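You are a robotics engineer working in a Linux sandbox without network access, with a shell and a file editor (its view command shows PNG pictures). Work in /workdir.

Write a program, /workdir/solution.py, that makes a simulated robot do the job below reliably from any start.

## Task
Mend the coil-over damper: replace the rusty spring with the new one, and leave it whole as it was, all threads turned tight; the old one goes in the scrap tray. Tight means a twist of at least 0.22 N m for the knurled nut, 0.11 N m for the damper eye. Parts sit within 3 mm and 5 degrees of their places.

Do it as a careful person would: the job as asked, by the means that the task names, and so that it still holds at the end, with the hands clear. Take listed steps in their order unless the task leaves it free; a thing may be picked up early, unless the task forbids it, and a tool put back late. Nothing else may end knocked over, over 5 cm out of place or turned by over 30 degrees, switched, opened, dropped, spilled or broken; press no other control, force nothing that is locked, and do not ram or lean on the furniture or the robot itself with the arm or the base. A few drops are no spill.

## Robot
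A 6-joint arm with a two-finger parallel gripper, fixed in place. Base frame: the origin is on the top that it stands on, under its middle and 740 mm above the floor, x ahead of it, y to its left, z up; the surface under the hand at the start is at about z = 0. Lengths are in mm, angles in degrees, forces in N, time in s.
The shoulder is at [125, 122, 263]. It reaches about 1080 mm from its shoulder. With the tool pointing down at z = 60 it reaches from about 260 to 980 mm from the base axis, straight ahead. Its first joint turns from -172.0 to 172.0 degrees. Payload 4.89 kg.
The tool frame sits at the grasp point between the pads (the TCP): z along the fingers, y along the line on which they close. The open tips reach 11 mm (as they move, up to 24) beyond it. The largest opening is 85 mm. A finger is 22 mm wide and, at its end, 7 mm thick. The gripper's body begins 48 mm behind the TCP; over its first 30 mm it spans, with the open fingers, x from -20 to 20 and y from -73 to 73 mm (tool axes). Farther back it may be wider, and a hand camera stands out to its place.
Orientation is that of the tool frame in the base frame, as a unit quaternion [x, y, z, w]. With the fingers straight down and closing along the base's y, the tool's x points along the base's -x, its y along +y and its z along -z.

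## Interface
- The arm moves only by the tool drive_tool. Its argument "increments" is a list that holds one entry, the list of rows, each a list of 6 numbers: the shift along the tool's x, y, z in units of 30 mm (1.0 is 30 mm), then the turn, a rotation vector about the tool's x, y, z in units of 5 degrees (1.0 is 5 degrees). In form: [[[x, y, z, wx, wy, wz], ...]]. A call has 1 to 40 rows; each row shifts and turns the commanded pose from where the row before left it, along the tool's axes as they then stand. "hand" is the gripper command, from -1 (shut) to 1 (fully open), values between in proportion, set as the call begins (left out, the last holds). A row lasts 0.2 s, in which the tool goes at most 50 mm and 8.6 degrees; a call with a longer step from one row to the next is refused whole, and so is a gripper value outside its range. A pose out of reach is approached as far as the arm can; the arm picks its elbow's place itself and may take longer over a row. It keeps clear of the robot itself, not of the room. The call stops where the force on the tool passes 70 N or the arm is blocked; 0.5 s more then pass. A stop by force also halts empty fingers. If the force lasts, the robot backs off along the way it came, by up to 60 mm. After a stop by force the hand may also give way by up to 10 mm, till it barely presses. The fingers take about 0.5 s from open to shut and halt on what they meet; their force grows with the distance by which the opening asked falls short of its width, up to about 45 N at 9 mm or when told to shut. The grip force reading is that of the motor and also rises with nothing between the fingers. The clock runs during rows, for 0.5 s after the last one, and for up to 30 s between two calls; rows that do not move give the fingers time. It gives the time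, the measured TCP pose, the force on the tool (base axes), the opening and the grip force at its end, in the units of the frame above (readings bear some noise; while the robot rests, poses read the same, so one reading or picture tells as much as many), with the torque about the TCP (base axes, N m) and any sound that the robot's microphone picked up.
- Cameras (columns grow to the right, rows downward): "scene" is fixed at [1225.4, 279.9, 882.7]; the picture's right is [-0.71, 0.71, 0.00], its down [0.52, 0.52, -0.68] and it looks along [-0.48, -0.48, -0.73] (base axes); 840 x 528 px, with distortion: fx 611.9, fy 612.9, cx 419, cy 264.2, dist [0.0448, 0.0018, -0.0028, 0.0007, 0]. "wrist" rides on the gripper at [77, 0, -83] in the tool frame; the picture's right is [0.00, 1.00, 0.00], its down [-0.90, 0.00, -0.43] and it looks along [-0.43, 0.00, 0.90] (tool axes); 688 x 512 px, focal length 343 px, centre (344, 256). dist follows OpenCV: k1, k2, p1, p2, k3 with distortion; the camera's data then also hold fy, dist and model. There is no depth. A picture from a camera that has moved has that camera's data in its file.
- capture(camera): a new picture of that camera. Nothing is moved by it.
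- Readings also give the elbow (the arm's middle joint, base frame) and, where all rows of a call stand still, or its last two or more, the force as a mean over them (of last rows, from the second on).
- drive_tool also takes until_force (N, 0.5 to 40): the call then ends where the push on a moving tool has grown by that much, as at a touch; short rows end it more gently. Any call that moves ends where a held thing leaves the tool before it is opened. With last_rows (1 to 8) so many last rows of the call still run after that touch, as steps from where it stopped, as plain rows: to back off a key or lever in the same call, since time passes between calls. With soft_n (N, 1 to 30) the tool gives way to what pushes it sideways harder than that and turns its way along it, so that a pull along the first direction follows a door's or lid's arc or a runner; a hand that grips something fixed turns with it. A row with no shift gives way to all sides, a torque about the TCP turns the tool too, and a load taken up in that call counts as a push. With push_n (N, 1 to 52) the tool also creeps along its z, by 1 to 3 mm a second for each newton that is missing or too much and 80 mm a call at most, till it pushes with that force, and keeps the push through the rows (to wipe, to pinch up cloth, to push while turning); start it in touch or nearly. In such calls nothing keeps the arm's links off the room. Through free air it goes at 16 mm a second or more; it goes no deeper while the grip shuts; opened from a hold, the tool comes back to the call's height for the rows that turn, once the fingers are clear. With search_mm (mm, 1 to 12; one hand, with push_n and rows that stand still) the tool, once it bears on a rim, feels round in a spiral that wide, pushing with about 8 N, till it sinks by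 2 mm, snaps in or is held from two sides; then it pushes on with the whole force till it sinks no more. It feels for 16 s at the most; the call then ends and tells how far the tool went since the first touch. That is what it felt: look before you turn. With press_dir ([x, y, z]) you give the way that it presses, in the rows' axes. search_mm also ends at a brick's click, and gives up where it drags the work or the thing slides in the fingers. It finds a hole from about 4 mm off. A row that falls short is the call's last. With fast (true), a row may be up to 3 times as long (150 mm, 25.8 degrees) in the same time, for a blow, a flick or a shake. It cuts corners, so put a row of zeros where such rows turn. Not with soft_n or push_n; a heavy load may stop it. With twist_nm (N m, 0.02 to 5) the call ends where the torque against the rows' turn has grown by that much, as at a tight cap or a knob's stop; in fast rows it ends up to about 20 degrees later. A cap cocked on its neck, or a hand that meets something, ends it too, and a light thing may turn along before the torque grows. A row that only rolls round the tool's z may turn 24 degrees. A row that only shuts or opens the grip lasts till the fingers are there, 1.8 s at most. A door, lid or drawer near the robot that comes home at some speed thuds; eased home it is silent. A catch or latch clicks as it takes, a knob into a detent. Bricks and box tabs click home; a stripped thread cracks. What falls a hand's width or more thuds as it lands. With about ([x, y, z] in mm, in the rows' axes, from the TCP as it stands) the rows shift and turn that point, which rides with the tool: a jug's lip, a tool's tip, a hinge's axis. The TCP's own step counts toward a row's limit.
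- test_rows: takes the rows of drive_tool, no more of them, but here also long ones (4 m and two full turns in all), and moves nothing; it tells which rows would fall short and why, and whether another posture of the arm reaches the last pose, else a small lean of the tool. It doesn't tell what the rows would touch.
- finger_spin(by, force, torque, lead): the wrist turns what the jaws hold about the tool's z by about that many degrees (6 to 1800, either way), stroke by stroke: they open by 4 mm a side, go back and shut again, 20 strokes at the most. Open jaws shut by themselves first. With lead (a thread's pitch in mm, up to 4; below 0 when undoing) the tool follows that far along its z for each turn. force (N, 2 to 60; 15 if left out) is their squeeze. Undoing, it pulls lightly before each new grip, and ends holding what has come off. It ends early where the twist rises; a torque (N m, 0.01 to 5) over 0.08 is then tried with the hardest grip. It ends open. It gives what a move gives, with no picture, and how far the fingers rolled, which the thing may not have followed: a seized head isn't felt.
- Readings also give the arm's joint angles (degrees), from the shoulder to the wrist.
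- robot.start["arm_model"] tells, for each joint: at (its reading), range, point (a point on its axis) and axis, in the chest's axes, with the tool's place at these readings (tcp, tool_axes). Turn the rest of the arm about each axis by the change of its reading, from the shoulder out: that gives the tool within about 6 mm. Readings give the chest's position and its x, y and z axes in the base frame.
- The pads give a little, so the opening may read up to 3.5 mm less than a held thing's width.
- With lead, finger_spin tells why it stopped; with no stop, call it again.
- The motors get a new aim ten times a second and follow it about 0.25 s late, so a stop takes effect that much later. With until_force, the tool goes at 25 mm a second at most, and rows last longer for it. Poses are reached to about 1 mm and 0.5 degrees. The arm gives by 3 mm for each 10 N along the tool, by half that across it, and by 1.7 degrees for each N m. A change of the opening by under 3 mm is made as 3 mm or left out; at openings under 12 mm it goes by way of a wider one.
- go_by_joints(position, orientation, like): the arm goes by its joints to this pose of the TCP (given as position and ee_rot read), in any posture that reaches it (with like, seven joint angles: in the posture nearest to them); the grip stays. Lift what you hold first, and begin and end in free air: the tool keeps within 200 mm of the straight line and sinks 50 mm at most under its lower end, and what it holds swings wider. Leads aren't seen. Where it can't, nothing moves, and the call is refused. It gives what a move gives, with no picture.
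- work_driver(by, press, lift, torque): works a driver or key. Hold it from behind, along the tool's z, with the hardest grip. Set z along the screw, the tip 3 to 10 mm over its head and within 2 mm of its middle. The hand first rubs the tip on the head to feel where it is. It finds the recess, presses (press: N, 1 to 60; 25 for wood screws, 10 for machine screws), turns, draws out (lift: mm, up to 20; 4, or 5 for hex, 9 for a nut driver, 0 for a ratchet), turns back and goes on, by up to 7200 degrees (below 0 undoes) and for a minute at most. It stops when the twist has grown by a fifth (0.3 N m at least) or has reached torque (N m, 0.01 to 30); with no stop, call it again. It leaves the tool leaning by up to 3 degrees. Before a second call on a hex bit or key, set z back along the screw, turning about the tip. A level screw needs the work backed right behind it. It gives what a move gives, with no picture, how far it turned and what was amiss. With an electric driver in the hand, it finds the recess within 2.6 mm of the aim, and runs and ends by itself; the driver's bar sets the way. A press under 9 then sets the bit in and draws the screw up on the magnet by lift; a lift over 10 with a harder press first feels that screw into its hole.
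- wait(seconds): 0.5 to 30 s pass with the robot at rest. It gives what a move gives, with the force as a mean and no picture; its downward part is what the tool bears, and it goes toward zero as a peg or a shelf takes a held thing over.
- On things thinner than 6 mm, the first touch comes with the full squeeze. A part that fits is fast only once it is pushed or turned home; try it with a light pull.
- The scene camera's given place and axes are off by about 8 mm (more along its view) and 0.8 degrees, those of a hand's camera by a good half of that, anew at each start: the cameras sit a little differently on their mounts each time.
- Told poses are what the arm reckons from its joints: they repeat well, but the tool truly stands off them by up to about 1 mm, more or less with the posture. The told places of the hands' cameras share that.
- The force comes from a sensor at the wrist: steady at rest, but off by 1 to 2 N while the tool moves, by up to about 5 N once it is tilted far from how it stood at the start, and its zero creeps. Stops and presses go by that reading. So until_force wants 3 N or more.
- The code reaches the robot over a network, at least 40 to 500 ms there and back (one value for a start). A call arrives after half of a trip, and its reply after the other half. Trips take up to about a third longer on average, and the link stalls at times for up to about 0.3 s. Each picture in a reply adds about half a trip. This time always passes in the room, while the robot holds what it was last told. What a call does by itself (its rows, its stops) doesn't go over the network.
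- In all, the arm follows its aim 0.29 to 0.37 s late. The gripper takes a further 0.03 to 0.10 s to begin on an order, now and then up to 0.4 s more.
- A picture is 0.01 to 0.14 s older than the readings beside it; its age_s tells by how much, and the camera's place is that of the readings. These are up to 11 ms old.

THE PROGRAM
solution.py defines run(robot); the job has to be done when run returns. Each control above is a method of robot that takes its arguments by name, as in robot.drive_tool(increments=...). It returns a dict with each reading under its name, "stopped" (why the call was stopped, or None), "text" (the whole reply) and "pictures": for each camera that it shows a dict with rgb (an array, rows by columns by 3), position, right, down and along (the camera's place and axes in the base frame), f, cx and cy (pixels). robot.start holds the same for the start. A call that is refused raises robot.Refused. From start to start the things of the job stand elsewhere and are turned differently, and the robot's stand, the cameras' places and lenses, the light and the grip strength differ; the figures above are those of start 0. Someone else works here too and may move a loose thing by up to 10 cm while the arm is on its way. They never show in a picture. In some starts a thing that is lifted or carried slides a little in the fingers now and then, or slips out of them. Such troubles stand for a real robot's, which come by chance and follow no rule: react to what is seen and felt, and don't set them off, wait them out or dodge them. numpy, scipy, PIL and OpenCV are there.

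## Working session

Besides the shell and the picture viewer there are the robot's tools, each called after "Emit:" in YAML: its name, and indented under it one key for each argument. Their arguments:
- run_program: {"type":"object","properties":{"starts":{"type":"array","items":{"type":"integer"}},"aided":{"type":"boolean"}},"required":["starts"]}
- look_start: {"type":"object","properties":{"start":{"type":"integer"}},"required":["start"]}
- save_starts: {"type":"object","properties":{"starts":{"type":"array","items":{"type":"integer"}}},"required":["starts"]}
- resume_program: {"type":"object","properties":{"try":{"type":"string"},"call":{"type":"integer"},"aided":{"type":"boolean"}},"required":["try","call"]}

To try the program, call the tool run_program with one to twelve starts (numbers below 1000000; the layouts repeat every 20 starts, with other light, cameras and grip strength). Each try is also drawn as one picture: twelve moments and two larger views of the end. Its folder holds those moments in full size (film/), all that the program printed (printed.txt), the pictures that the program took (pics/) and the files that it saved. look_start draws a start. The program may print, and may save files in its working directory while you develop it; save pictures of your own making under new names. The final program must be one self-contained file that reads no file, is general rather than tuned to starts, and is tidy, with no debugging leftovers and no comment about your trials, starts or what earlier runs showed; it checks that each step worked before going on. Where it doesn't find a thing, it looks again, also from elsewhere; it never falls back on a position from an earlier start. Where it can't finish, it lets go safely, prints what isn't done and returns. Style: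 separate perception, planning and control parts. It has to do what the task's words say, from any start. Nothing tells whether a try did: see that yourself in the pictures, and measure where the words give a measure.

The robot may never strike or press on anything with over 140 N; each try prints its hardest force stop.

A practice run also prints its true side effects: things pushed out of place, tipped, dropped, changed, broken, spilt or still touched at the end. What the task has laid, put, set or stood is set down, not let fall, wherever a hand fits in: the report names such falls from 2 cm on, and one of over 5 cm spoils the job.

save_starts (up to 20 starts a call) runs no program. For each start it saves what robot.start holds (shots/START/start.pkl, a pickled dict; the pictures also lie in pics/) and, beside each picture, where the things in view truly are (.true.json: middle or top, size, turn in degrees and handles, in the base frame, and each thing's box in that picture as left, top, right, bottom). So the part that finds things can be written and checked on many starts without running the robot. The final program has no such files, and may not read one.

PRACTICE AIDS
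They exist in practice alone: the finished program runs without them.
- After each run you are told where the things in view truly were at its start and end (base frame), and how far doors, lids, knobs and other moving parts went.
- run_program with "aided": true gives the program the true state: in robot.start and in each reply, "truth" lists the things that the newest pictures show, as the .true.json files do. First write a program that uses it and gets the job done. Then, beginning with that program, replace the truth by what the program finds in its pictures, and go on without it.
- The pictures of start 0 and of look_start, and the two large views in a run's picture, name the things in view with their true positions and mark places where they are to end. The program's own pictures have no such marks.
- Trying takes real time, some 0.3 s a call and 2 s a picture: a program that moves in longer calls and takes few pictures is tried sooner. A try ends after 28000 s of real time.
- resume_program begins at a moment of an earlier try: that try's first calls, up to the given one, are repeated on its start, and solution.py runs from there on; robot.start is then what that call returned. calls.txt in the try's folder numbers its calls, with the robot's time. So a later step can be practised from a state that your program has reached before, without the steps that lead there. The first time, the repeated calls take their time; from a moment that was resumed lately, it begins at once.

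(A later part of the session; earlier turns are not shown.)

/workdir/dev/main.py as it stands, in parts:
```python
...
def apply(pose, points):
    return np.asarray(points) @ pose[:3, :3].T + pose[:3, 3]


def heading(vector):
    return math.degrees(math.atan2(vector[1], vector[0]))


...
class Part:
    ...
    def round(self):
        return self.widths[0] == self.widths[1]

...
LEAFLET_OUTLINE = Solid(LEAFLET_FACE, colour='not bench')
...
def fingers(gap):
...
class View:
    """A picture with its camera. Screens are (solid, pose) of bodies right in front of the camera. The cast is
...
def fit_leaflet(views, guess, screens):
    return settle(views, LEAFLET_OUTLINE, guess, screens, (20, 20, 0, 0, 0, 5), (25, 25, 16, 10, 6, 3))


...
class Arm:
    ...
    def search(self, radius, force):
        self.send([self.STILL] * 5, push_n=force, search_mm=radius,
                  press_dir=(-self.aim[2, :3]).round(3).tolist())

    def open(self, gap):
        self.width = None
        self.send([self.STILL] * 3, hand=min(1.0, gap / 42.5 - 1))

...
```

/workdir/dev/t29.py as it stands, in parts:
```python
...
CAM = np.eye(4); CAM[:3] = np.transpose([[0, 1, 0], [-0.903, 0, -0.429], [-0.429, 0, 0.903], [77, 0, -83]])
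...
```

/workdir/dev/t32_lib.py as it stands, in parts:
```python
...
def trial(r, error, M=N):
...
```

```bash
cd /workdir; cp dev/main_v14a.py dev/main.py; awk 'length > 120 {print FILENAME": "FNR}' dev/main.py; python3 -m pyflakes dev/main.py 2>&1 | head; python3 - <<'EOF'
import ast, re
s = open('dev/main.py').read(); t = ast.parse(s)
names = set()
for n in ast.walk(t):
    if isinstance(n, (ast.FunctionDef, ast.ClassDef)): names.add(n.name)
for n in t.body:
    if isinstance(n, ast.Assign):
        for x in ast.walk(n.targets[0]):
            if isinstance(x, ast.Name): names.add(x.id)
print('unused:', [n for n in names if len(re.findall(r'\b' + n + r'\b', s)) < 2])
print([l for l in s.split('\n') if re.search(r'\bopen\(\'|pickle|truth|\btrial|\bruns?\b.*\d|start \d', l)])
EOF
cp dev/main.py dev/main_v14.py; cp dev/main.py solution.py; md5sum solution.py
```

```text
python3.13: No module named pyflakes
unused: ['run']
[]
1f1cf12272b40ca9690adfceada53102  solution.py
```

Emit:
run_program:
  starts: [173,174,175,176,177,178,179,180,181,182,183,184]

```text
start 173: the program ran to its end; ended at 703 s after 400 calls; force stops 0; side effects: none; picture: runs/041_start173/film.png
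truly, at the start (base frame, mm): new spring middle [660.0, -103.0, 45.0], turned -126.0 degrees; spring retainer middle [810.0, -155.0, 154.0], turned 180.0 degrees; knurled nut middle [810.0, -155.0, 167.0], turned -180.0 degrees; damper eye middle [810.0, -155.0, 194.0], turned 180.0 degrees; rusty spring middle [810.0, -155.0, 107.0], turned 180.0 degrees; scrap tray top [1030.0, -155.0, 4.0], turned 180.0 degrees
truly, at the end (base frame, mm): new spring middle [810.0, -154.0, 107.0], turned -138.0 degrees; spring retainer middle [810.0, -155.0, 154.0], turned 166.0 degrees; knurled nut middle [810.0, -155.0, 167.0], turned -75.0 degrees; damper eye middle [810.0, -155.0, 194.0], turned -179.0 degrees; rusty spring middle [1007.0, -154.0, 49.0], turned 180.0 degrees; scrap tray top [1030.0, -155.0, 4.0], turned -180.0 degrees
The damper is mended and the rusty spring is scrapped.

start 174: the program ran to its end; ended at 696 s after 398 calls; force stops 0; side effects: none; picture: runs/041_start174/film.png
truly, at the start (base frame, mm): new spring middle [667.0, -92.0, 45.0], turned 84.0 degrees; spring retainer middle [760.0, -155.0, 154.0], turned 180.0 degrees; knurled nut middle [760.0, -155.0, 167.0], turned -180.0 degrees; damper eye middle [760.0, -155.0, 194.0], turned 180.0 degrees; rusty spring middle [760.0, -155.0, 107.0], turned 180.0 degrees; scrap tray top [980.0, -155.0, 4.0], turned 180.0 degrees
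truly, at the end (base frame, mm): new spring middle [760.0, -155.0, 107.0], turned 66.0 degrees; spring retainer middle [760.0, -155.0, 154.0], turned 164.0 degrees; knurled nut middle [760.0, -155.0, 167.0], turned -66.0 degrees; damper eye middle [760.0, -155.0, 194.0], turned 178.0 degrees; rusty spring middle [983.0, -156.0, 49.0], turned -179.0 degrees
The damper is mended and the rusty spring is scrapped.

start 175: the program ran to its end; ended at 775 s after 391 calls; force stops 0; side effects: none; picture: runs/041_start175/film.png
truly, at the start (base frame, mm): new spring middle [890.0, -174.0, 45.0], turned 108.0 degrees; spring retainer middle [810.0, -155.0, 154.0], turned 180.0 degrees; knurled nut middle [810.0, -155.0, 167.0], turned 180.0 degrees; damper eye middle [810.0, -155.0, 194.0], turned 180.0 degrees; rusty spring middle [810.0, -155.0, 107.0], turned 180.0 degrees; scrap tray top [1030.0, -155.0, 4.0], turned 180.0 degrees
truly, at the end (base frame, mm): new spring middle [811.0, -155.0, 107.0], turned 137.0 degrees; spring retainer middle [810.0, -155.0, 154.0], turned 165.0 degrees; knurled nut middle [810.0, -155.0, 167.0], turned -77.0 degrees; damper eye middle [810.0, -155.0, 194.0], turned -180.0 degrees; rusty spring middle [1008.0, -154.0, 49.0], turned -179.0 degrees; scrap tray top [1030.0, -155.0, 4.0], turned 180.0 degrees; leaflet middle [734.0, -404.0, 133.0], turned -161.0 degrees
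The damper is mended and the rusty spring is scrapped.

start 176: the program ran to its end; ended at 827 s after 409 calls; force stops 0; side effects: none; picture: runs/041_start176/film.png
truly, at the start (base frame, mm): new spring middle [722.0, -128.0, 45.0], turned -168.0 degrees; spring retainer middle [810.0, -155.0, 154.0], turned 180.0 degrees; knurled nut middle [810.0, -155.0, 167.0], turned -180.0 degrees; damper eye middle [810.0, -155.0, 194.0], turned 180.0 degrees; rusty spring middle [810.0, -155.0, 107.0], turned 180.0 degrees; scrap tray top [1030.0, -155.0, 4.0], turned 180.0 degrees
truly, at the end (base frame, mm): new spring middle [811.0, -155.0, 107.0], turned 172.0 degrees; spring retainer middle [810.0, -155.0, 154.0], turned 164.0 degrees; knurled nut middle [810.0, -155.0, 167.0], turned -54.0 degrees; damper eye middle [810.0, -155.0, 194.0], turned 179.0 degrees; rusty spring middle [1007.0, -156.0, 49.0], turned -180.0 degrees; scrap tray top [1030.0, -155.0, 4.0], turned -180.0 degrees
Setback: the part slipped out of the fingers.
The damper is mended and the rusty spring is scrapped.

start 177: the program ran to its end; ended at 729 s after 394 calls; force stops 0; side effects: none; picture: runs/041_start177/film.png
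truly, at the start (base frame, mm): new spring middle [317.0, -496.0, 45.0], turned -144.0 degrees; spring retainer middle [463.0, -682.0, 154.0], turned 135.0 degrees; knurled nut middle [463.0, -682.0, 167.0], turned 135.0 degrees; damper eye middle [463.0, -682.0, 194.0], turned 135.0 degrees; rusty spring middle [463.0, -682.0, 107.0], turned 135.0 degrees; scrap tray top [619.0, -838.0, 4.0], turned 135.0 degrees
truly, at the end (base frame, mm): new spring middle [463.0, -683.0, 107.0], turned -149.0 degrees; spring retainer middle [463.0, -682.0, 154.0], turned 135.0 degrees; knurled nut middle [463.0, -682.0, 167.0], turned -141.0 degrees; damper eye middle [463.0, -682.0, 194.0], turned 134.0 degrees; rusty spring middle [619.0, -839.0, 49.0], turned 166.0 degrees
The damper is mended and the rusty spring is scrapped.

start 178: the program ran to its end; ended at 776 s after 394 calls; force stops 0; side effects: none; picture: runs/041_start178/film.png
truly, at the start (base frame, mm): new spring middle [760.0, -32.0, 45.0], turned -16.0 degrees; spring retainer middle [810.0, -205.0, 154.0], turned 180.0 degrees; knurled nut middle [810.0, -205.0, 167.0], turned -180.0 degrees; damper eye middle [810.0, -205.0, 194.0], turned 180.0 degrees; rusty spring middle [810.0, -205.0, 107.0], turned 180.0 degrees; scrap tray top [1030.0, -205.0, 4.0], turned 180.0 degrees
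truly, at the end (base frame, mm): new spring middle [810.0, -205.0, 107.0], turned -31.0 degrees; spring retainer middle [809.0, -205.0, 154.0], turned 151.0 degrees; knurled nut middle [810.0, -205.0, 167.0], turned -58.0 degrees; damper eye middle [810.0, -205.0, 194.0], turned 178.0 degrees; rusty spring middle [1031.0, -204.0, 49.0], turned -134.0 degrees
The damper is mended and the rusty spring is scrapped.

start 179: the program ran to its end; ended at 704 s after 394 calls; force stops 0; side effects: none; picture: runs/041_start179/film.png
truly, at the start (base frame, mm): new spring middle [814.0, -69.0, 45.0], turned -93.0 degrees; spring retainer middle [760.0, -255.0, 154.0], turned 180.0 degrees; knurled nut middle [760.0, -255.0, 167.0], turned -180.0 degrees; damper eye middle [760.0, -255.0, 194.0], turned 180.0 degrees; rusty spring middle [760.0, -255.0, 107.0], turned 180.0 degrees; scrap tray top [980.0, -255.0, 4.0], turned 180.0 degrees
truly, at the end (base frame, mm): new spring middle [759.0, -255.0, 107.0], turned -112.0 degrees; spring retainer middle [760.0, -255.0, 154.0], turned -180.0 degrees; knurled nut middle [760.0, -255.0, 167.0], turned -34.0 degrees; damper eye middle [760.0, -255.0, 194.0], turned 178.0 degrees; rusty spring middle [983.0, -258.0, 49.0], turned -179.0 degrees
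The damper is mended and the rusty spring is scrapped.

start 180: the program ran to its end; ended at 748 s after 391 calls; force stops 0; side effects: none; picture: runs/041_start180/film.png
truly, at the start (base frame, mm): new spring middle [620.0, -234.0, 45.0], turned -122.0 degrees; spring retainer middle [810.0, -155.0, 154.0], turned 180.0 degrees; knurled nut middle [810.0, -155.0, 167.0], turned 180.0 degrees; damper eye middle [810.0, -155.0, 194.0], turned 180.0 degrees; rusty spring middle [810.0, -155.0, 107.0], turned 180.0 degrees; scrap tray top [1030.0, -155.0, 4.0], turned 180.0 degrees
truly, at the end (base frame, mm): new spring middle [810.0, -156.0, 107.0], turned -130.0 degrees; spring retainer middle [810.0, -155.0, 154.0], turned 164.0 degrees; knurled nut middle [810.0, -155.0, 167.0], turned -85.0 degrees; damper eye middle [810.0, -155.0, 194.0], turned 180.0 degrees; rusty spring middle [1006.0, -161.0, 49.0], turned 179.0 degrees
The damper is mended and the rusty spring is scrapped.

start 181: the program ran to its end; ended at 786 s after 430 calls; force stops 0; side effects: none; picture: runs/041_start181/film.png
truly, at the start (base frame, mm): new spring middle [873.0, -232.0, 45.0], turned 87.0 degrees; spring retainer middle [810.0, -155.0, 154.0], turned 180.0 degrees; knurled nut middle [810.0, -155.0, 167.0], turned 180.0 degrees; damper eye middle [810.0, -155.0, 194.0], turned 180.0 degrees; rusty spring middle [810.0, -155.0, 107.0], turned 180.0 degrees; scrap tray top [1030.0, -155.0, 4.0], turned 180.0 degrees
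truly, at the end (base frame, mm): new spring middle [811.0, -155.0, 107.0], turned 56.0 degrees; spring retainer middle [810.0, -155.0, 154.0], turned 164.0 degrees; knurled nut middle [810.0, -155.0, 167.0], turned -71.0 degrees; damper eye middle [810.0, -155.0, 194.0], turned 180.0 degrees; rusty spring middle [1007.0, -155.0, 49.0], turned -179.0 degrees; scrap tray top [1030.0, -155.0, 4.0], turned 180.0 degrees
Setback: the part slipped out of the fingers.
The damper is mended and the rusty spring is scrapped.

start 182: the program ran to its end; ended at 753 s after 414 calls; force stops 0; side effects: none; picture: runs/041_start182/film.png
truly, at the start (base frame, mm): new spring middle [726.0, -62.0, 45.0], turned -7.0 degrees; spring retainer middle [810.0, -155.0, 154.0], turned 180.0 degrees; knurled nut middle [810.0, -155.0, 167.0], turned -180.0 degrees; damper eye middle [810.0, -155.0, 194.0], turned 180.0 degrees; rusty spring middle [810.0, -155.0, 107.0], turned 180.0 degrees; scrap tray top [1030.0, -155.0, 4.0], turned 180.0 degrees
truly, at the end (base frame, mm): new spring middle [811.0, -155.0, 107.0], turned -24.0 degrees; spring retainer middle [810.0, -155.0, 154.0], turned -180.0 degrees; knurled nut middle [810.0, -155.0, 167.0], turned -83.0 degrees; damper eye middle [810.0, -155.0, 194.0], turned 178.0 degrees; rusty spring middle [1006.0, -156.0, 49.0], turned 179.0 degrees; scrap tray top [1030.0, -155.0, 4.0], turned -180.0 degrees
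The damper is mended and the rusty spring is scrapped.

start 183: the program ran to its end; ended at 987 s after 553 calls; force stops 0; side effects: none; picture: runs/041_start183/film.png
truly, at the start (base frame, mm): new spring middle [688.0, -204.0, 45.0], turned 62.0 degrees; spring retainer middle [810.0, -205.0, 154.0], turned 180.0 degrees; knurled nut middle [810.0, -205.0, 167.0], turned -180.0 degrees; damper eye middle [810.0, -205.0, 194.0], turned 180.0 degrees; rusty spring middle [810.0, -205.0, 107.0], turned 180.0 degrees; scrap tray top [1030.0, -205.0, 4.0], turned 180.0 degrees
truly, at the end (base frame, mm): new spring middle [811.0, -206.0, 107.0], turned 60.0 degrees; spring retainer middle [810.0, -205.0, 154.0], turned 140.0 degrees; knurled nut middle [810.0, -205.0, 167.0], turned -64.0 degrees; damper eye middle [810.0, -205.0, 194.0], turned -178.0 degrees; rusty spring middle [1032.0, -207.0, 49.0], turned -127.0 degrees; scrap tray top [1030.0, -205.0, 4.0], turned -180.0 degrees
Setback: the part slipped out of the fingers.
The damper is mended and the rusty spring is scrapped.

start 184: the program ran to its end; ended at 825 s after 392 calls; force stops 0; side effects: none; picture: runs/041_start184/film.png
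truly, at the start (base frame, mm): new spring middle [574.0, -364.0, 45.0], turned 57.0 degrees; spring retainer middle [760.0, -155.0, 154.0], turned 180.0 degrees; knurled nut middle [760.0, -155.0, 167.0], turned -180.0 degrees; damper eye middle [760.0, -155.0, 194.0], turned 180.0 degrees; rusty spring middle [760.0, -155.0, 107.0], turned 180.0 degrees; scrap tray top [980.0, -155.0, 4.0], turned 180.0 degrees
truly, at the end (base frame, mm): new spring middle [761.0, -156.0, 107.0], turned 63.0 degrees; spring retainer middle [760.0, -155.0, 154.0], turned 165.0 degrees; knurled nut middle [760.0, -155.0, 167.0], turned -80.0 degrees; damper eye middle [760.0, -155.0, 194.0], turned 179.0 degrees; rusty spring middle [983.0, -156.0, 49.0], turned -179.0 degrees
The damper is mended and the rusty spring is scrapped.
```

View /workdir/runs/041_start183/film.png

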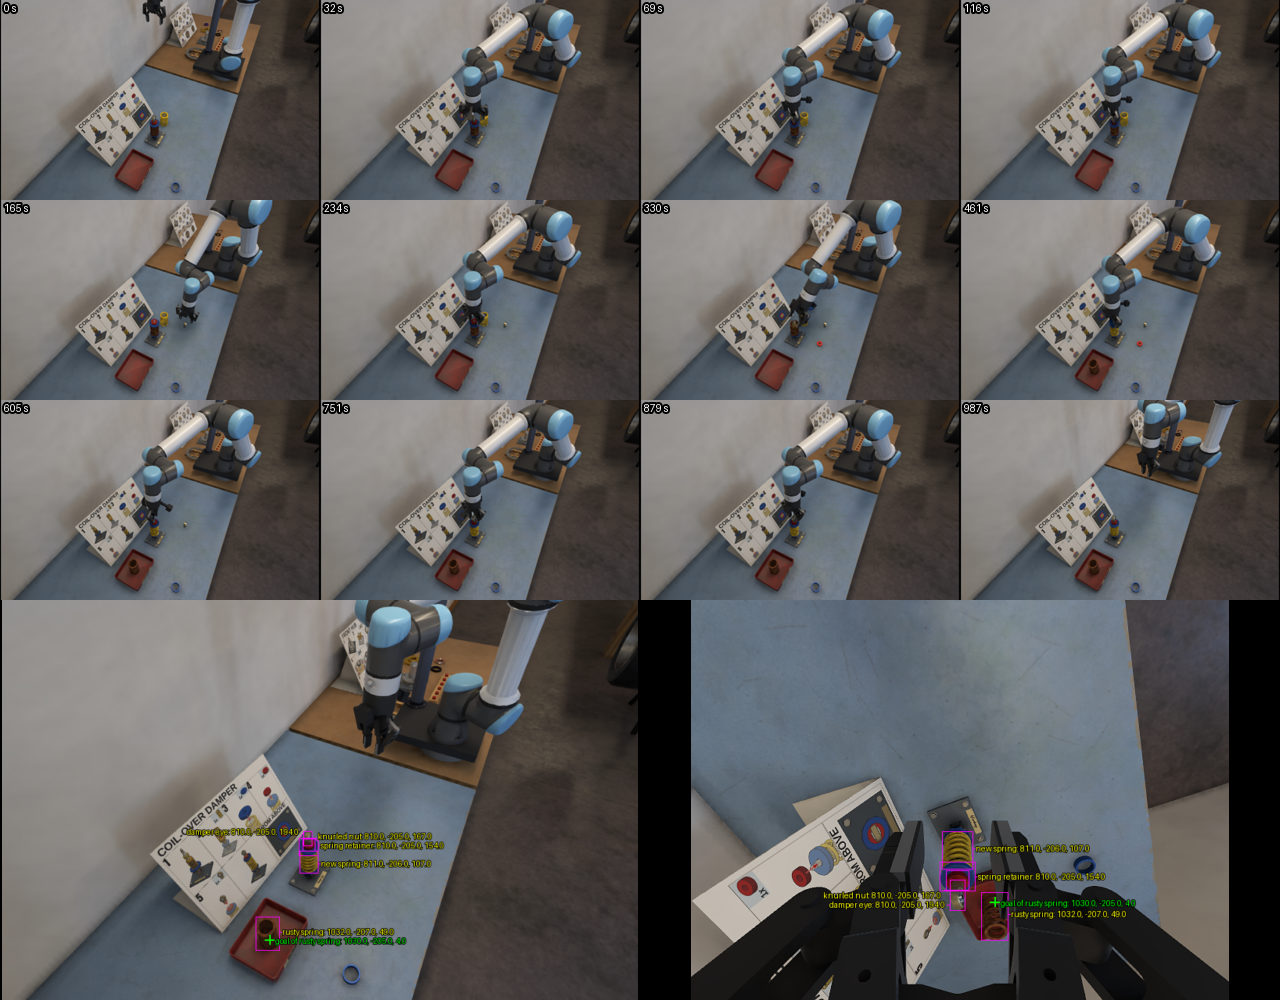

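```bash
cd /workdir; python3 - <<'EOF'
from PIL import Image, ImageDraw
import glob
fs = sorted(glob.glob('runs/041_start*/film.png'))
W = Image.new('RGB', (4 * 480, 3 * 300))
for i, f in enumerate(fs):
    im = Image.open(f).convert('RGB').crop((0, 600, 640, 1000)).resize((480, 300))
    ImageDraw.Draw(im).text((4, 4), f.split('/')[1], fill='yellow')
    W.paste(im, (i % 4 * 480, i // 4 * 300))
W.save('dev/ends041.png')
EOF
ls runs/041_start183; tail -3 runs/041_start183/calls.txt
```

```text
calls.txt
film
film.png
pics
printed.txt
solution.py
551 983.8 s drive_tool
552 983.9 s capture
553 987.0 s drive_tool
```

View /workdir/dev/ends041.png

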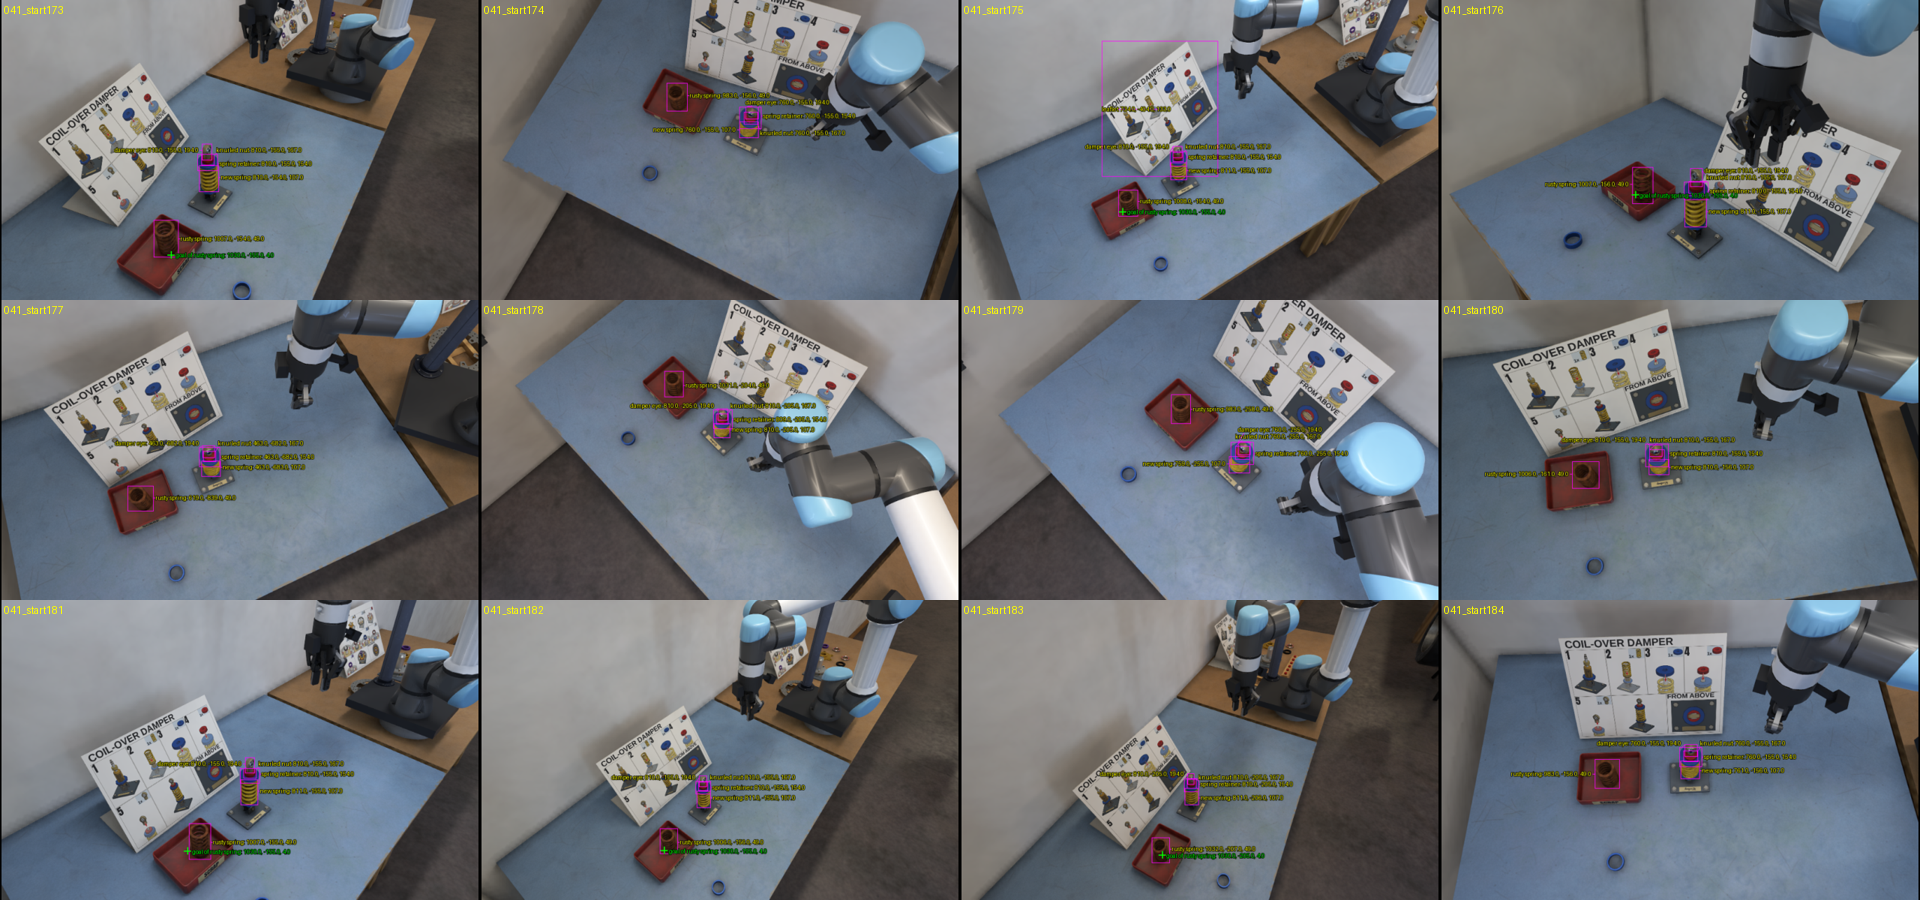

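```bash
cd /workdir; ls runs/041_start175/film; cat > dev/t43.py <<'EOF'
import sys; sys.path.insert(0, 'dev')
from t32_lib import *
r = 'runs/' + args[0]; things, mount = trial(r, np.eye(4))
L = things['leaflet']; print('survey', L[:3, 3].round(1), round(heading(L[:, 0]), 1), apply(L, LEAFLET_OUTLINE.middle).round())
for f in sorted(glob.glob(r + '/pics/*_wrist.png'))[1:]:
    p = pic(f); c = np.eye(4); c[:3] = np.transpose([p[key] for key in ('right', 'down', 'along', 'position')])
    v = N.View(p, [(fingers(g), c @ inv(CAM)) for g in (85, 50, 25)], mount)
    pose, q = fit_leaflet([v], L, [])
    if q > 0.6: print(f[-13:], pose[:2, 3].round(1), round(heading(pose[:, 0]), 1), round(q, 2))
EOF
python3 dev/t43.py 041_start175; python3 - <<'EOF'
from PIL import Image, ImageChops
import glob
fs = sorted(glob.glob('/workdir/runs/041_start175/film/*'))
ims = [Image.open(f).convert('RGB') for f in fs]; print(fs, ims[0].size)
W = Image.new('RGB', (4 * 420, 3 * 330))
for i, im in enumerate(ims[:12]):
    w, h = im.size
    W.paste(im.crop((int(w * .2), int(h * .05), int(w * .65), int(h * .62))).resize((420, 330)), (i % 4 * 420, i // 4 * 330))
W.save('/workdir/dev/f175.png')
EOF
```

```text
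00_0s.png
01_33s.png
02_58s.png
03_97s.png
04_139s.png
05_196s.png
06_245s.png
07_342s.png
08_474s.png
09_622s.png
10_692s.png
11_775s.png
survey [ 703.4 -314.5    0. ] 19.2 [ 727. -382.  134.]
003_wrist.png [ 705.6 -313.2] 19.3 0.84
006_wrist.png [ 703.1 -314.6] 19.1 0.78
009_wrist.png [ 703.  -315.3] 19.2 0.88
012_wrist.png [ 702.9 -314. ] 19.2 1.0
019_wrist.png [ 703.3 -316. ] 19.1 0.84
022_wrist.png [ 711.1 -330.8] 28.3 0.76
101_wrist.png [ 702.7 -314.8] 19.3 1.0
176_wrist.png [ 702.6 -314.4] 19.2 1.0
218_wrist.png [ 703.7 -315.3] 19.2 1.0
243_wrist.png [ 703.6 -315.1] 19.2 0.79
245_wrist.png [ 703.6 -315.1] 19.2 0.87
253_wrist.png [ 703.7 -315.2] 19.2 1.0
264_wrist.png [ 675.3 -325.2] 19.2 0.93
266_wrist.png [ 703.7 -315.5] 19.2 0.91
273_wrist.png [ 703.8 -315.5] 19.1 1.0
286_wrist.png [ 702.7 -314.8] 19.3 1.0
350_wrist.png [ 703.  -316.1] 19.1 0.84
442_wrist.png [ 706.6 -322. ] 26.1 0.67
['/workdir/runs/041_start175/film/00_0s.png', '/workdir/runs/041_start175/film/01_33s.png', '/workdir/runs/041_start175/film/02_58s.png', '/workdir/runs/041_start175/film/03_97s.png', '/workdir/runs/041_start175/film/04_139s.png', '/workdir/runs/041_start175/film/05_196s.png', '/workdir/runs/041_start175/film/06_245s.png', '/workdir/runs/041_start175/film/07_342s.png', '/workdir/runs/041_start175/film/08_474s.png', '/workdir/runs/041_start175/film/09_622s.png', '/workdir/runs/041_start175/film/10_692s.png', '/workdir/runs/041_start175/film/11_775s.png'] (640, 400)
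```

View /workdir/dev/f175.png

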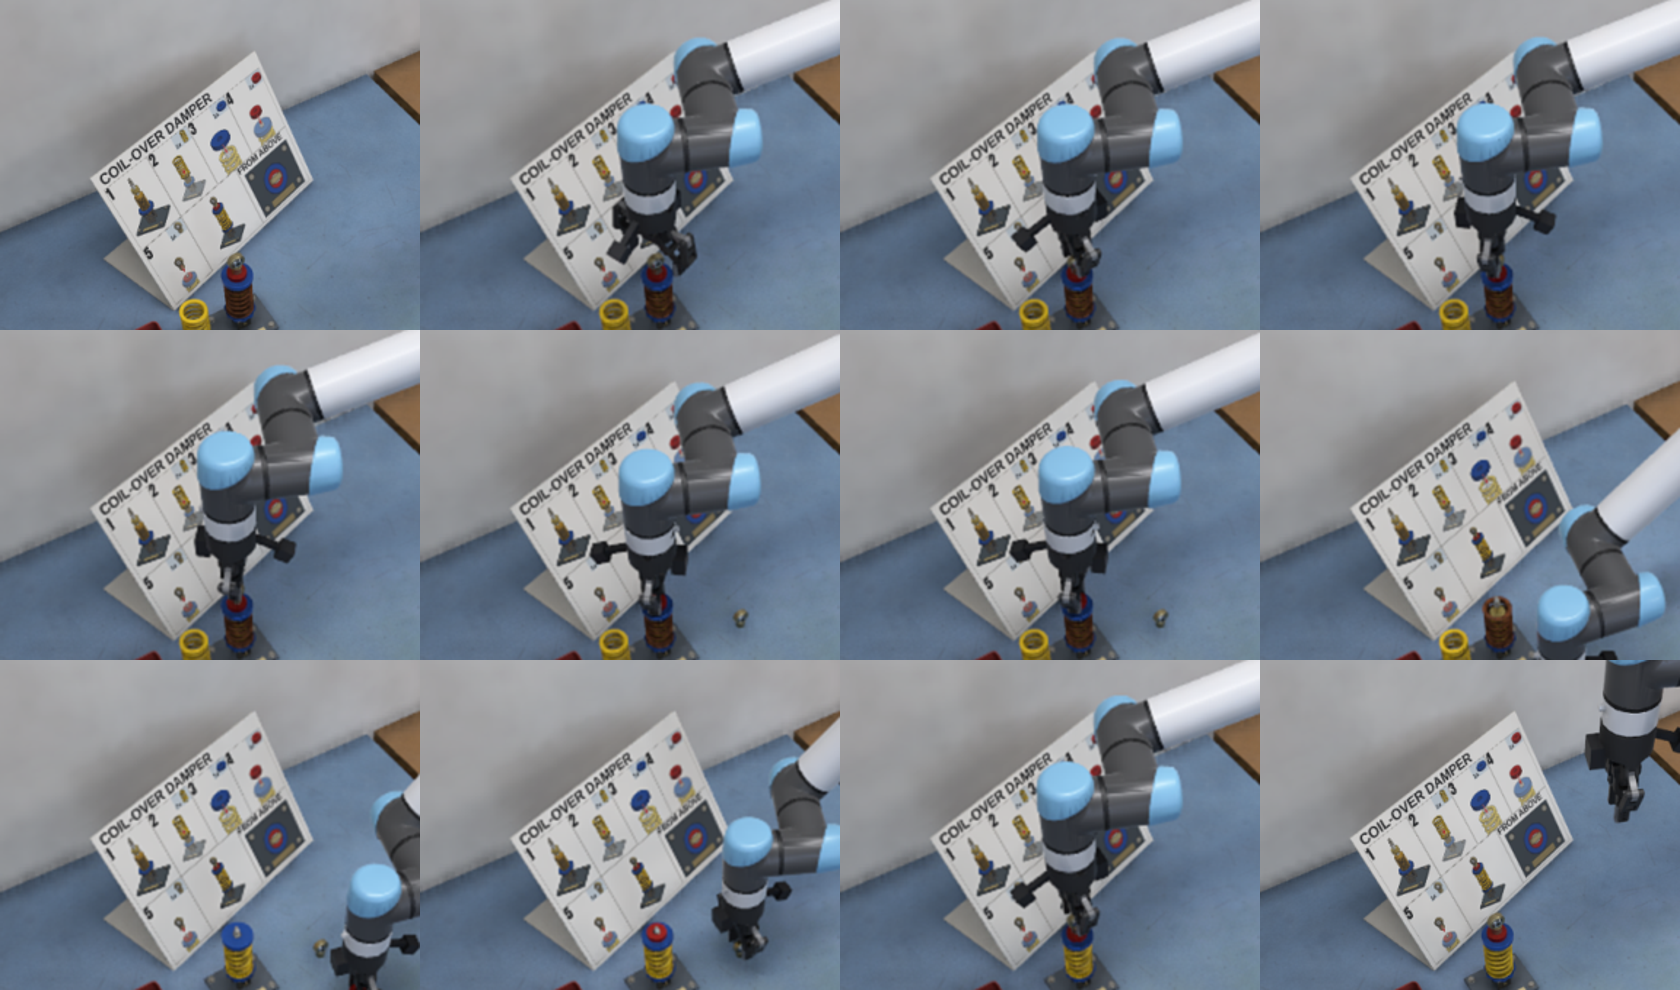

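```bash
cd /workdir; for s in 176 181 183; do echo $s; grep -n wait runs/041_start$s/calls.txt; done; python3 - <<'EOF'
from PIL import Image, ImageDraw
import glob
W = Image.new('RGB', (4 * 430, 3 * 320))
for row, s in enumerate((176, 181, 183)):
    r = f'runs/041_start{s}'; calls = [l.split() for l in open(r + '/calls.txt') if l[0].isdigit()]
    w = next(i for i, c in enumerate(calls) if c[-1] == 'wait')
    n = sum(c[-1] == 'capture' for c in calls[:w]); fs = sorted(glob.glob(r + '/pics/*.png'))[2:]
    for col, f in enumerate(fs[n - 1:n + 3]):
        im = Image.open(f).convert('RGB').resize((430, 320)); ImageDraw.Draw(im).text((4, 4), f, fill='yellow'); W.paste(im, (col * 430, row * 320))
W.save('dev/slips041.png')
c = [l.split() for l in open('runs/041_start183/calls.txt') if l[0].isdigit()]
print([(x[0], x[1]) for x in c if x[-1] == 'capture'][-22:])
EOF
```

```text
176
240:240 489.7 s wait
181
326:326 606.8 s wait
183
223:223 418.1 s wait
[('243', '451.1'), ('245', '453.2'), ('251', '464.3'), ('254', '470.1'), ('257', '474.0'), ('260', '477.6'), ('263', '487.1'), ('265', '489.1'), ('323', '603.2'), ('326', '608.5'), ('329', '613.5'), ('332', '617.1'), ('335', '622.8'), ('337', '624.8'), ('410', '742.8'), ('471', '846.7'), ('474', '853.4'), ('476', '855.4'), ('546', '970.8'), ('548', '976.0'), ('550', '979.1'), ('552', '983.9')]
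```

View /workdir/dev/slips041.png

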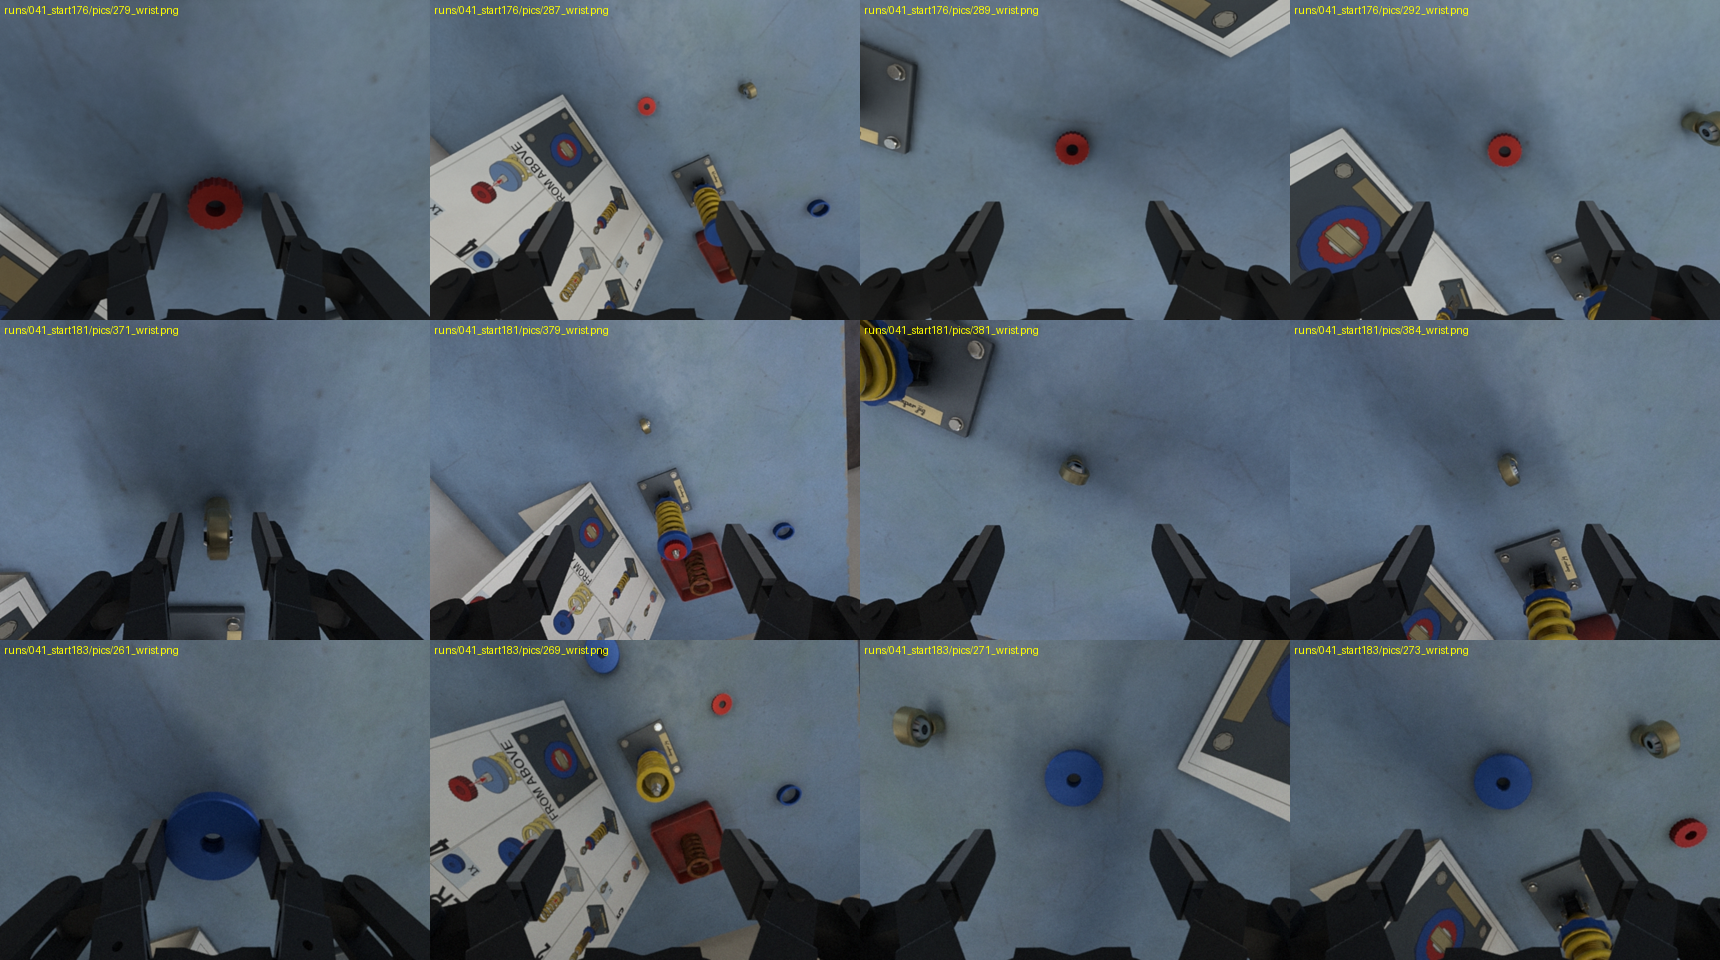

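Emit:
run_program:
  starts: [185,186,187,188,189,190,191,192,193,194,195,196]

```text
start 185: the program ran to its end; ended at 721 s after 392 calls; force stops 0; side effects: none; picture: runs/042_start185/film.png
truly, at the start (base frame, mm): new spring middle [680.0, -186.0, 45.0], turned 88.0 degrees; spring retainer middle [810.0, -155.0, 154.0], turned 180.0 degrees; knurled nut middle [810.0, -155.0, 167.0], turned -180.0 degrees; damper eye middle [810.0, -155.0, 194.0], turned 180.0 degrees; rusty spring middle [810.0, -155.0, 107.0], turned 180.0 degrees; scrap tray top [1030.0, -155.0, 4.0], turned 180.0 degrees
truly, at the end (base frame, mm): new spring middle [811.0, -155.0, 107.0], turned 90.0 degrees; spring retainer middle [810.0, -155.0, 154.0], turned 179.0 degrees; knurled nut middle [810.0, -155.0, 167.0], turned -83.0 degrees; damper eye middle [810.0, -155.0, 194.0], turned 179.0 degrees; rusty spring middle [1004.0, -157.0, 49.0], turned 180.0 degrees; scrap tray top [1030.0, -155.0, 4.0], turned 180.0 degrees; leaflet middle [712.0, -404.0, 133.0], turned -165.0 degrees
The damper is mended and the rusty spring is scrapped.

start 186: the program ran to its end; ended at 925 s after 465 calls; force stops 0; side effects: none; picture: runs/042_start186/film.png
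truly, at the start (base frame, mm): new spring middle [652.0, -124.0, 45.0], turned 157.0 degrees; spring retainer middle [810.0, -155.0, 154.0], turned 180.0 degrees; knurled nut middle [810.0, -155.0, 167.0], turned -180.0 degrees; damper eye middle [810.0, -155.0, 194.0], turned 180.0 degrees; rusty spring middle [810.0, -155.0, 107.0], turned 180.0 degrees; scrap tray top [1030.0, -155.0, 4.0], turned 180.0 degrees
truly, at the end (base frame, mm): new spring middle [810.0, -154.0, 107.0], turned 142.0 degrees; spring retainer middle [810.0, -155.0, 154.0], turned 178.0 degrees; knurled nut middle [810.0, -155.0, 167.0], turned -82.0 degrees; damper eye middle [810.0, -155.0, 194.0], turned -179.0 degrees; rusty spring middle [1008.0, -155.0, 49.0], turned -179.0 degrees; scrap tray top [1030.0, -155.0, 4.0], turned 180.0 degrees
Setback: the part slipped out of the fingers.
Setback: the part slipped out of the fingers.
Setback: the part slipped out of the fingers.
The damper is mended and the rusty spring is scrapped.

start 187: the program ran to its end; ended at 723 s after 415 calls; force stops 0; side effects: none; picture: runs/042_start187/film.png
truly, at the start (base frame, mm): new spring middle [631.0, -202.0, 45.0], turned 86.0 degrees; spring retainer middle [760.0, -155.0, 154.0], turned 180.0 degrees; knurled nut middle [760.0, -155.0, 167.0], turned 180.0 degrees; damper eye middle [760.0, -155.0, 194.0], turned 180.0 degrees; rusty spring middle [760.0, -155.0, 107.0], turned 180.0 degrees; scrap tray top [980.0, -155.0, 4.0], turned 180.0 degrees
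truly, at the end (base frame, mm): new spring middle [760.0, -155.0, 107.0], turned 90.0 degrees; spring retainer middle [760.0, -155.0, 154.0], turned -180.0 degrees; knurled nut middle [760.0, -155.0, 167.0], turned -79.0 degrees; damper eye middle [760.0, -155.0, 194.0], turned 177.0 degrees; rusty spring middle [982.0, -153.0, 49.0], turned -180.0 degrees
The damper is mended and the rusty spring is scrapped.

start 188: the program ran to its end; ended at 756 s after 397 calls; force stops 0; side effects: none; picture: runs/042_start188/film.png
truly, at the start (base frame, mm): new spring middle [265.0, -485.0, 45.0], turned -49.0 degrees; spring retainer middle [463.0, -682.0, 154.0], turned 135.0 degrees; knurled nut middle [463.0, -682.0, 167.0], turned 135.0 degrees; damper eye middle [463.0, -682.0, 194.0], turned 135.0 degrees; rusty spring middle [463.0, -682.0, 107.0], turned 135.0 degrees; scrap tray top [619.0, -838.0, 4.0], turned 135.0 degrees
truly, at the end (base frame, mm): new spring middle [463.0, -683.0, 107.0], turned -50.0 degrees; spring retainer middle [463.0, -682.0, 154.0], turned -160.0 degrees; knurled nut middle [463.0, -682.0, 167.0], turned -145.0 degrees; damper eye middle [463.0, -682.0, 194.0], turned 133.0 degrees; rusty spring middle [620.0, -837.0, 49.0], turned 166.0 degrees
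The damper is mended and the rusty spring is scrapped.

start 189: the program ran to its end; ended at 754 s after 396 calls; force stops 0; side effects: none; picture: runs/042_start189/film.png
truly, at the start (base frame, mm): new spring middle [856.0, -249.0, 45.0], turned -123.0 degrees; spring retainer middle [810.0, -155.0, 154.0], turned 180.0 degrees; knurled nut middle [810.0, -155.0, 167.0], turned 180.0 degrees; damper eye middle [810.0, -155.0, 194.0], turned 180.0 degrees; rusty spring middle [810.0, -155.0, 107.0], turned 180.0 degrees; scrap tray top [1030.0, -155.0, 4.0], turned 180.0 degrees
truly, at the end (base frame, mm): new spring middle [811.0, -156.0, 107.0], turned -135.0 degrees; spring retainer middle [810.0, -156.0, 154.0], turned 164.0 degrees; knurled nut middle [810.0, -155.0, 167.0], turned -79.0 degrees; damper eye middle [810.0, -155.0, 194.0], turned 175.0 degrees; rusty spring middle [1009.0, -157.0, 49.0], turned -180.0 degrees
The damper is mended and the rusty spring is scrapped.

start 190: the program ran to its end; ended at 726 s after 390 calls; force stops 0; side effects: none; picture: runs/042_start190/film.png
truly, at the start (base frame, mm): new spring middle [602.0, -58.0, 45.0], turned 106.0 degrees; spring retainer middle [810.0, -155.0, 154.0], turned 180.0 degrees; knurled nut middle [810.0, -155.0, 167.0], turned -180.0 degrees; damper eye middle [810.0, -155.0, 194.0], turned 180.0 degrees; rusty spring middle [810.0, -155.0, 107.0], turned 180.0 degrees; scrap tray top [1030.0, -155.0, 4.0], turned 180.0 degrees
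truly, at the end (base frame, mm): new spring middle [809.0, -155.0, 107.0], turned 86.0 degrees; spring retainer middle [810.0, -155.0, 154.0], turned 164.0 degrees; knurled nut middle [810.0, -155.0, 167.0], turned -90.0 degrees; damper eye middle [810.0, -155.0, 194.0], turned 179.0 degrees; rusty spring middle [1005.0, -155.0, 49.0], turned -179.0 degrees; scrap tray top [1030.0, -155.0, 4.0], turned 180.0 degrees
The damper is mended and the rusty spring is scrapped.

start 191: the program ran to its end; ended at 745 s after 387 calls; force stops 0; side effects: none; picture: runs/042_start191/film.png
truly, at the start (base frame, mm): new spring middle [747.0, -263.0, 45.0], turned 128.0 degrees; spring retainer middle [810.0, -155.0, 154.0], turned 180.0 degrees; knurled nut middle [810.0, -155.0, 167.0], turned -180.0 degrees; damper eye middle [810.0, -155.0, 194.0], turned 180.0 degrees; rusty spring middle [810.0, -155.0, 107.0], turned 180.0 degrees; scrap tray top [1030.0, -155.0, 4.0], turned 180.0 degrees
truly, at the end (base frame, mm): new spring middle [810.0, -154.0, 107.0], turned 125.0 degrees; spring retainer middle [810.0, -155.0, 154.0], turned 165.0 degrees; knurled nut middle [810.0, -155.0, 167.0], turned -76.0 degrees; damper eye middle [810.0, -155.0, 194.0], turned -177.0 degrees
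The damper is mended and the rusty spring is scrapped.

start 192: the program ran to its end; ended at 704 s after 386 calls; force stops 0; side effects: none; picture: runs/042_start192/film.png
truly, at the start (base frame, mm): new spring middle [790.0, -37.0, 45.0], turned 141.0 degrees; spring retainer middle [760.0, -155.0, 154.0], turned 180.0 degrees; knurled nut middle [760.0, -155.0, 167.0], turned -180.0 degrees; damper eye middle [760.0, -155.0, 194.0], turned 180.0 degrees; rusty spring middle [760.0, -155.0, 107.0], turned 180.0 degrees; scrap tray top [980.0, -155.0, 4.0], turned 180.0 degrees
truly, at the end (base frame, mm): new spring middle [759.0, -154.0, 107.0], turned 128.0 degrees; spring retainer middle [760.0, -155.0, 154.0], turned 165.0 degrees; knurled nut middle [760.0, -155.0, 167.0], turned -60.0 degrees; damper eye middle [760.0, -155.0, 194.0], turned 179.0 degrees; rusty spring middle [985.0, -155.0, 49.0], turned 180.0 degrees; scrap tray top [980.0, -155.0, 4.0], turned -180.0 degrees; leaflet middle [638.0, -373.0, 133.0], turned 171.0 degrees
The damper is mended and the rusty spring is scrapped.

start 193: the program ran to its end; ended at 1009 s after 549 calls; force stops 0; side effects: none; picture: runs/042_start193/film.png
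truly, at the start (base frame, mm): new spring middle [660.0, -103.0, 45.0], turned -126.0 degrees; spring retainer middle [810.0, -155.0, 154.0], turned 180.0 degrees; knurled nut middle [810.0, -155.0, 167.0], turned -180.0 degrees; damper eye middle [810.0, -155.0, 194.0], turned 180.0 degrees; rusty spring middle [810.0, -155.0, 107.0], turned 180.0 degrees; scrap tray top [1030.0, -155.0, 4.0], turned 180.0 degrees
truly, at the end (base frame, mm): new spring middle [811.0, -155.0, 107.0], turned -139.0 degrees; spring retainer middle [810.0, -155.0, 154.0], turned 164.0 degrees; knurled nut middle [810.0, -155.0, 167.0], turned -57.0 degrees; damper eye middle [810.0, -155.0, 194.0], turned -179.0 degrees; rusty spring middle [1007.0, -156.0, 49.0], turned -179.0 degrees
The damper is mended and the rusty spring is scrapped.

start 194: the program ran to its end; ended at 889 s after 487 calls; force stops 0; side effects: none; picture: runs/042_start194/film.png
truly, at the start (base frame, mm): new spring middle [667.0, -92.0, 45.0], turned 84.0 degrees; spring retainer middle [760.0, -155.0, 154.0], turned 180.0 degrees; knurled nut middle [760.0, -155.0, 167.0], turned 180.0 degrees; damper eye middle [760.0, -155.0, 194.0], turned 180.0 degrees; rusty spring middle [760.0, -155.0, 107.0], turned 180.0 degrees; scrap tray top [980.0, -155.0, 4.0], turned 180.0 degrees
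truly, at the end (base frame, mm): new spring middle [759.0, -154.0, 107.0], turned 73.0 degrees; spring retainer middle [760.0, -155.0, 154.0], turned 143.0 degrees; knurled nut middle [760.0, -155.0, 167.0], turned -93.0 degrees; damper eye middle [760.0, -155.0, 194.0], turned 180.0 degrees; rusty spring middle [983.0, -156.0, 49.0], turned -180.0 degrees; scrap tray top [980.0, -155.0, 4.0], turned 180.0 degrees
Setback: the part slipped out of the fingers.
Setback: the knurled nut finds no thread this way up.
Setback: the part slipped out of the fingers.
The damper is mended and the rusty spring is scrapped.

start 195: the program ran to its end; ended at 827 s after 428 calls; force stops 0; side effects: none; picture: runs/042_start195/film.png
truly, at the start (base frame, mm): new spring middle [890.0, -174.0, 45.0], turned 108.0 degrees; spring retainer middle [810.0, -155.0, 154.0], turned 180.0 degrees; knurled nut middle [810.0, -155.0, 167.0], turned -180.0 degrees; damper eye middle [810.0, -155.0, 194.0], turned 180.0 degrees; rusty spring middle [810.0, -155.0, 107.0], turned 180.0 degrees; scrap tray top [1030.0, -155.0, 4.0], turned 180.0 degrees
truly, at the end (base frame, mm): new spring middle [810.0, -155.0, 107.0], turned 137.0 degrees; spring retainer middle [810.0, -155.0, 154.0], turned 165.0 degrees; knurled nut middle [810.0, -155.0, 167.0], turned -74.0 degrees; damper eye middle [810.0, -155.0, 194.0], turned 0.0 degrees; rusty spring middle [1006.0, -156.0, 49.0], turned -164.0 degrees; leaflet middle [734.0, -404.0, 133.0], turned -161.0 degrees
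Setback: the part slipped out of the fingers.
The damper is mended and the rusty spring is scrapped.

start 196: the program ran to its end; ended at 804 s after 391 calls; force stops 0; side effects: none; picture: runs/042_start196/film.png
truly, at the start (base frame, mm): new spring middle [722.0, -128.0, 45.0], turned -168.0 degrees; spring retainer middle [810.0, -155.0, 154.0], turned 180.0 degrees; knurled nut middle [810.0, -155.0, 167.0], turned -180.0 degrees; damper eye middle [810.0, -155.0, 194.0], turned 180.0 degrees; rusty spring middle [810.0, -155.0, 107.0], turned 180.0 degrees; scrap tray top [1030.0, -155.0, 4.0], turned 180.0 degrees
truly, at the end (base frame, mm): new spring middle [811.0, -155.0, 107.0], turned 176.0 degrees; spring retainer middle [810.0, -155.0, 154.0], turned 165.0 degrees; knurled nut middle [810.0, -155.0, 167.0], turned -81.0 degrees; damper eye middle [810.0, -155.0, 194.0], turned 179.0 degrees; rusty spring middle [1006.0, -153.0, 49.0], turned -180.0 degrees; leaflet middle [720.0, -403.0, 133.0], turned -179.0 degrees
The damper is mended and the rusty spring is scrapped.
```

```bash
cd /workdir; md5sum solution.py dev/main_v14.py runs/042_start19*/solution.py | cut -c1-60 | head -4; python3 - <<'EOF'
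from PIL import Image, ImageDraw
import glob
fs = sorted(glob.glob('runs/042_start*/film.png'))
W = Image.new('RGB', (4 * 480, 3 * 300))
for i, f in enumerate(fs):
    im = Image.open(f).convert('RGB').crop((0, 600, 640, 1000)).resize((480, 300))
    ImageDraw.Draw(im).text((4, 4), f.split('/')[1], fill='yellow')
    W.paste(im, (i % 4 * 480, i // 4 * 300))
W.save('dev/ends042.png')
EOF
tail -4 runs/042_start189/calls.txt; tail -2 runs/042_start191/calls.txt
```

```text
1f1cf12272b40ca9690adfceada53102  solution.py
1f1cf12272b40ca9690adfceada53102  dev/main_v14.py
1f1cf12272b40ca9690adfceada53102  runs/042_start190/solution
1f1cf12272b40ca9690adfceada53102  runs/042_start191/solution
393 748.6 s drive_tool
394 750.5 s drive_tool
395 750.6 s capture
396 754.0 s drive_tool
386 739.7 s capture
387 744.9 s drive_tool
```

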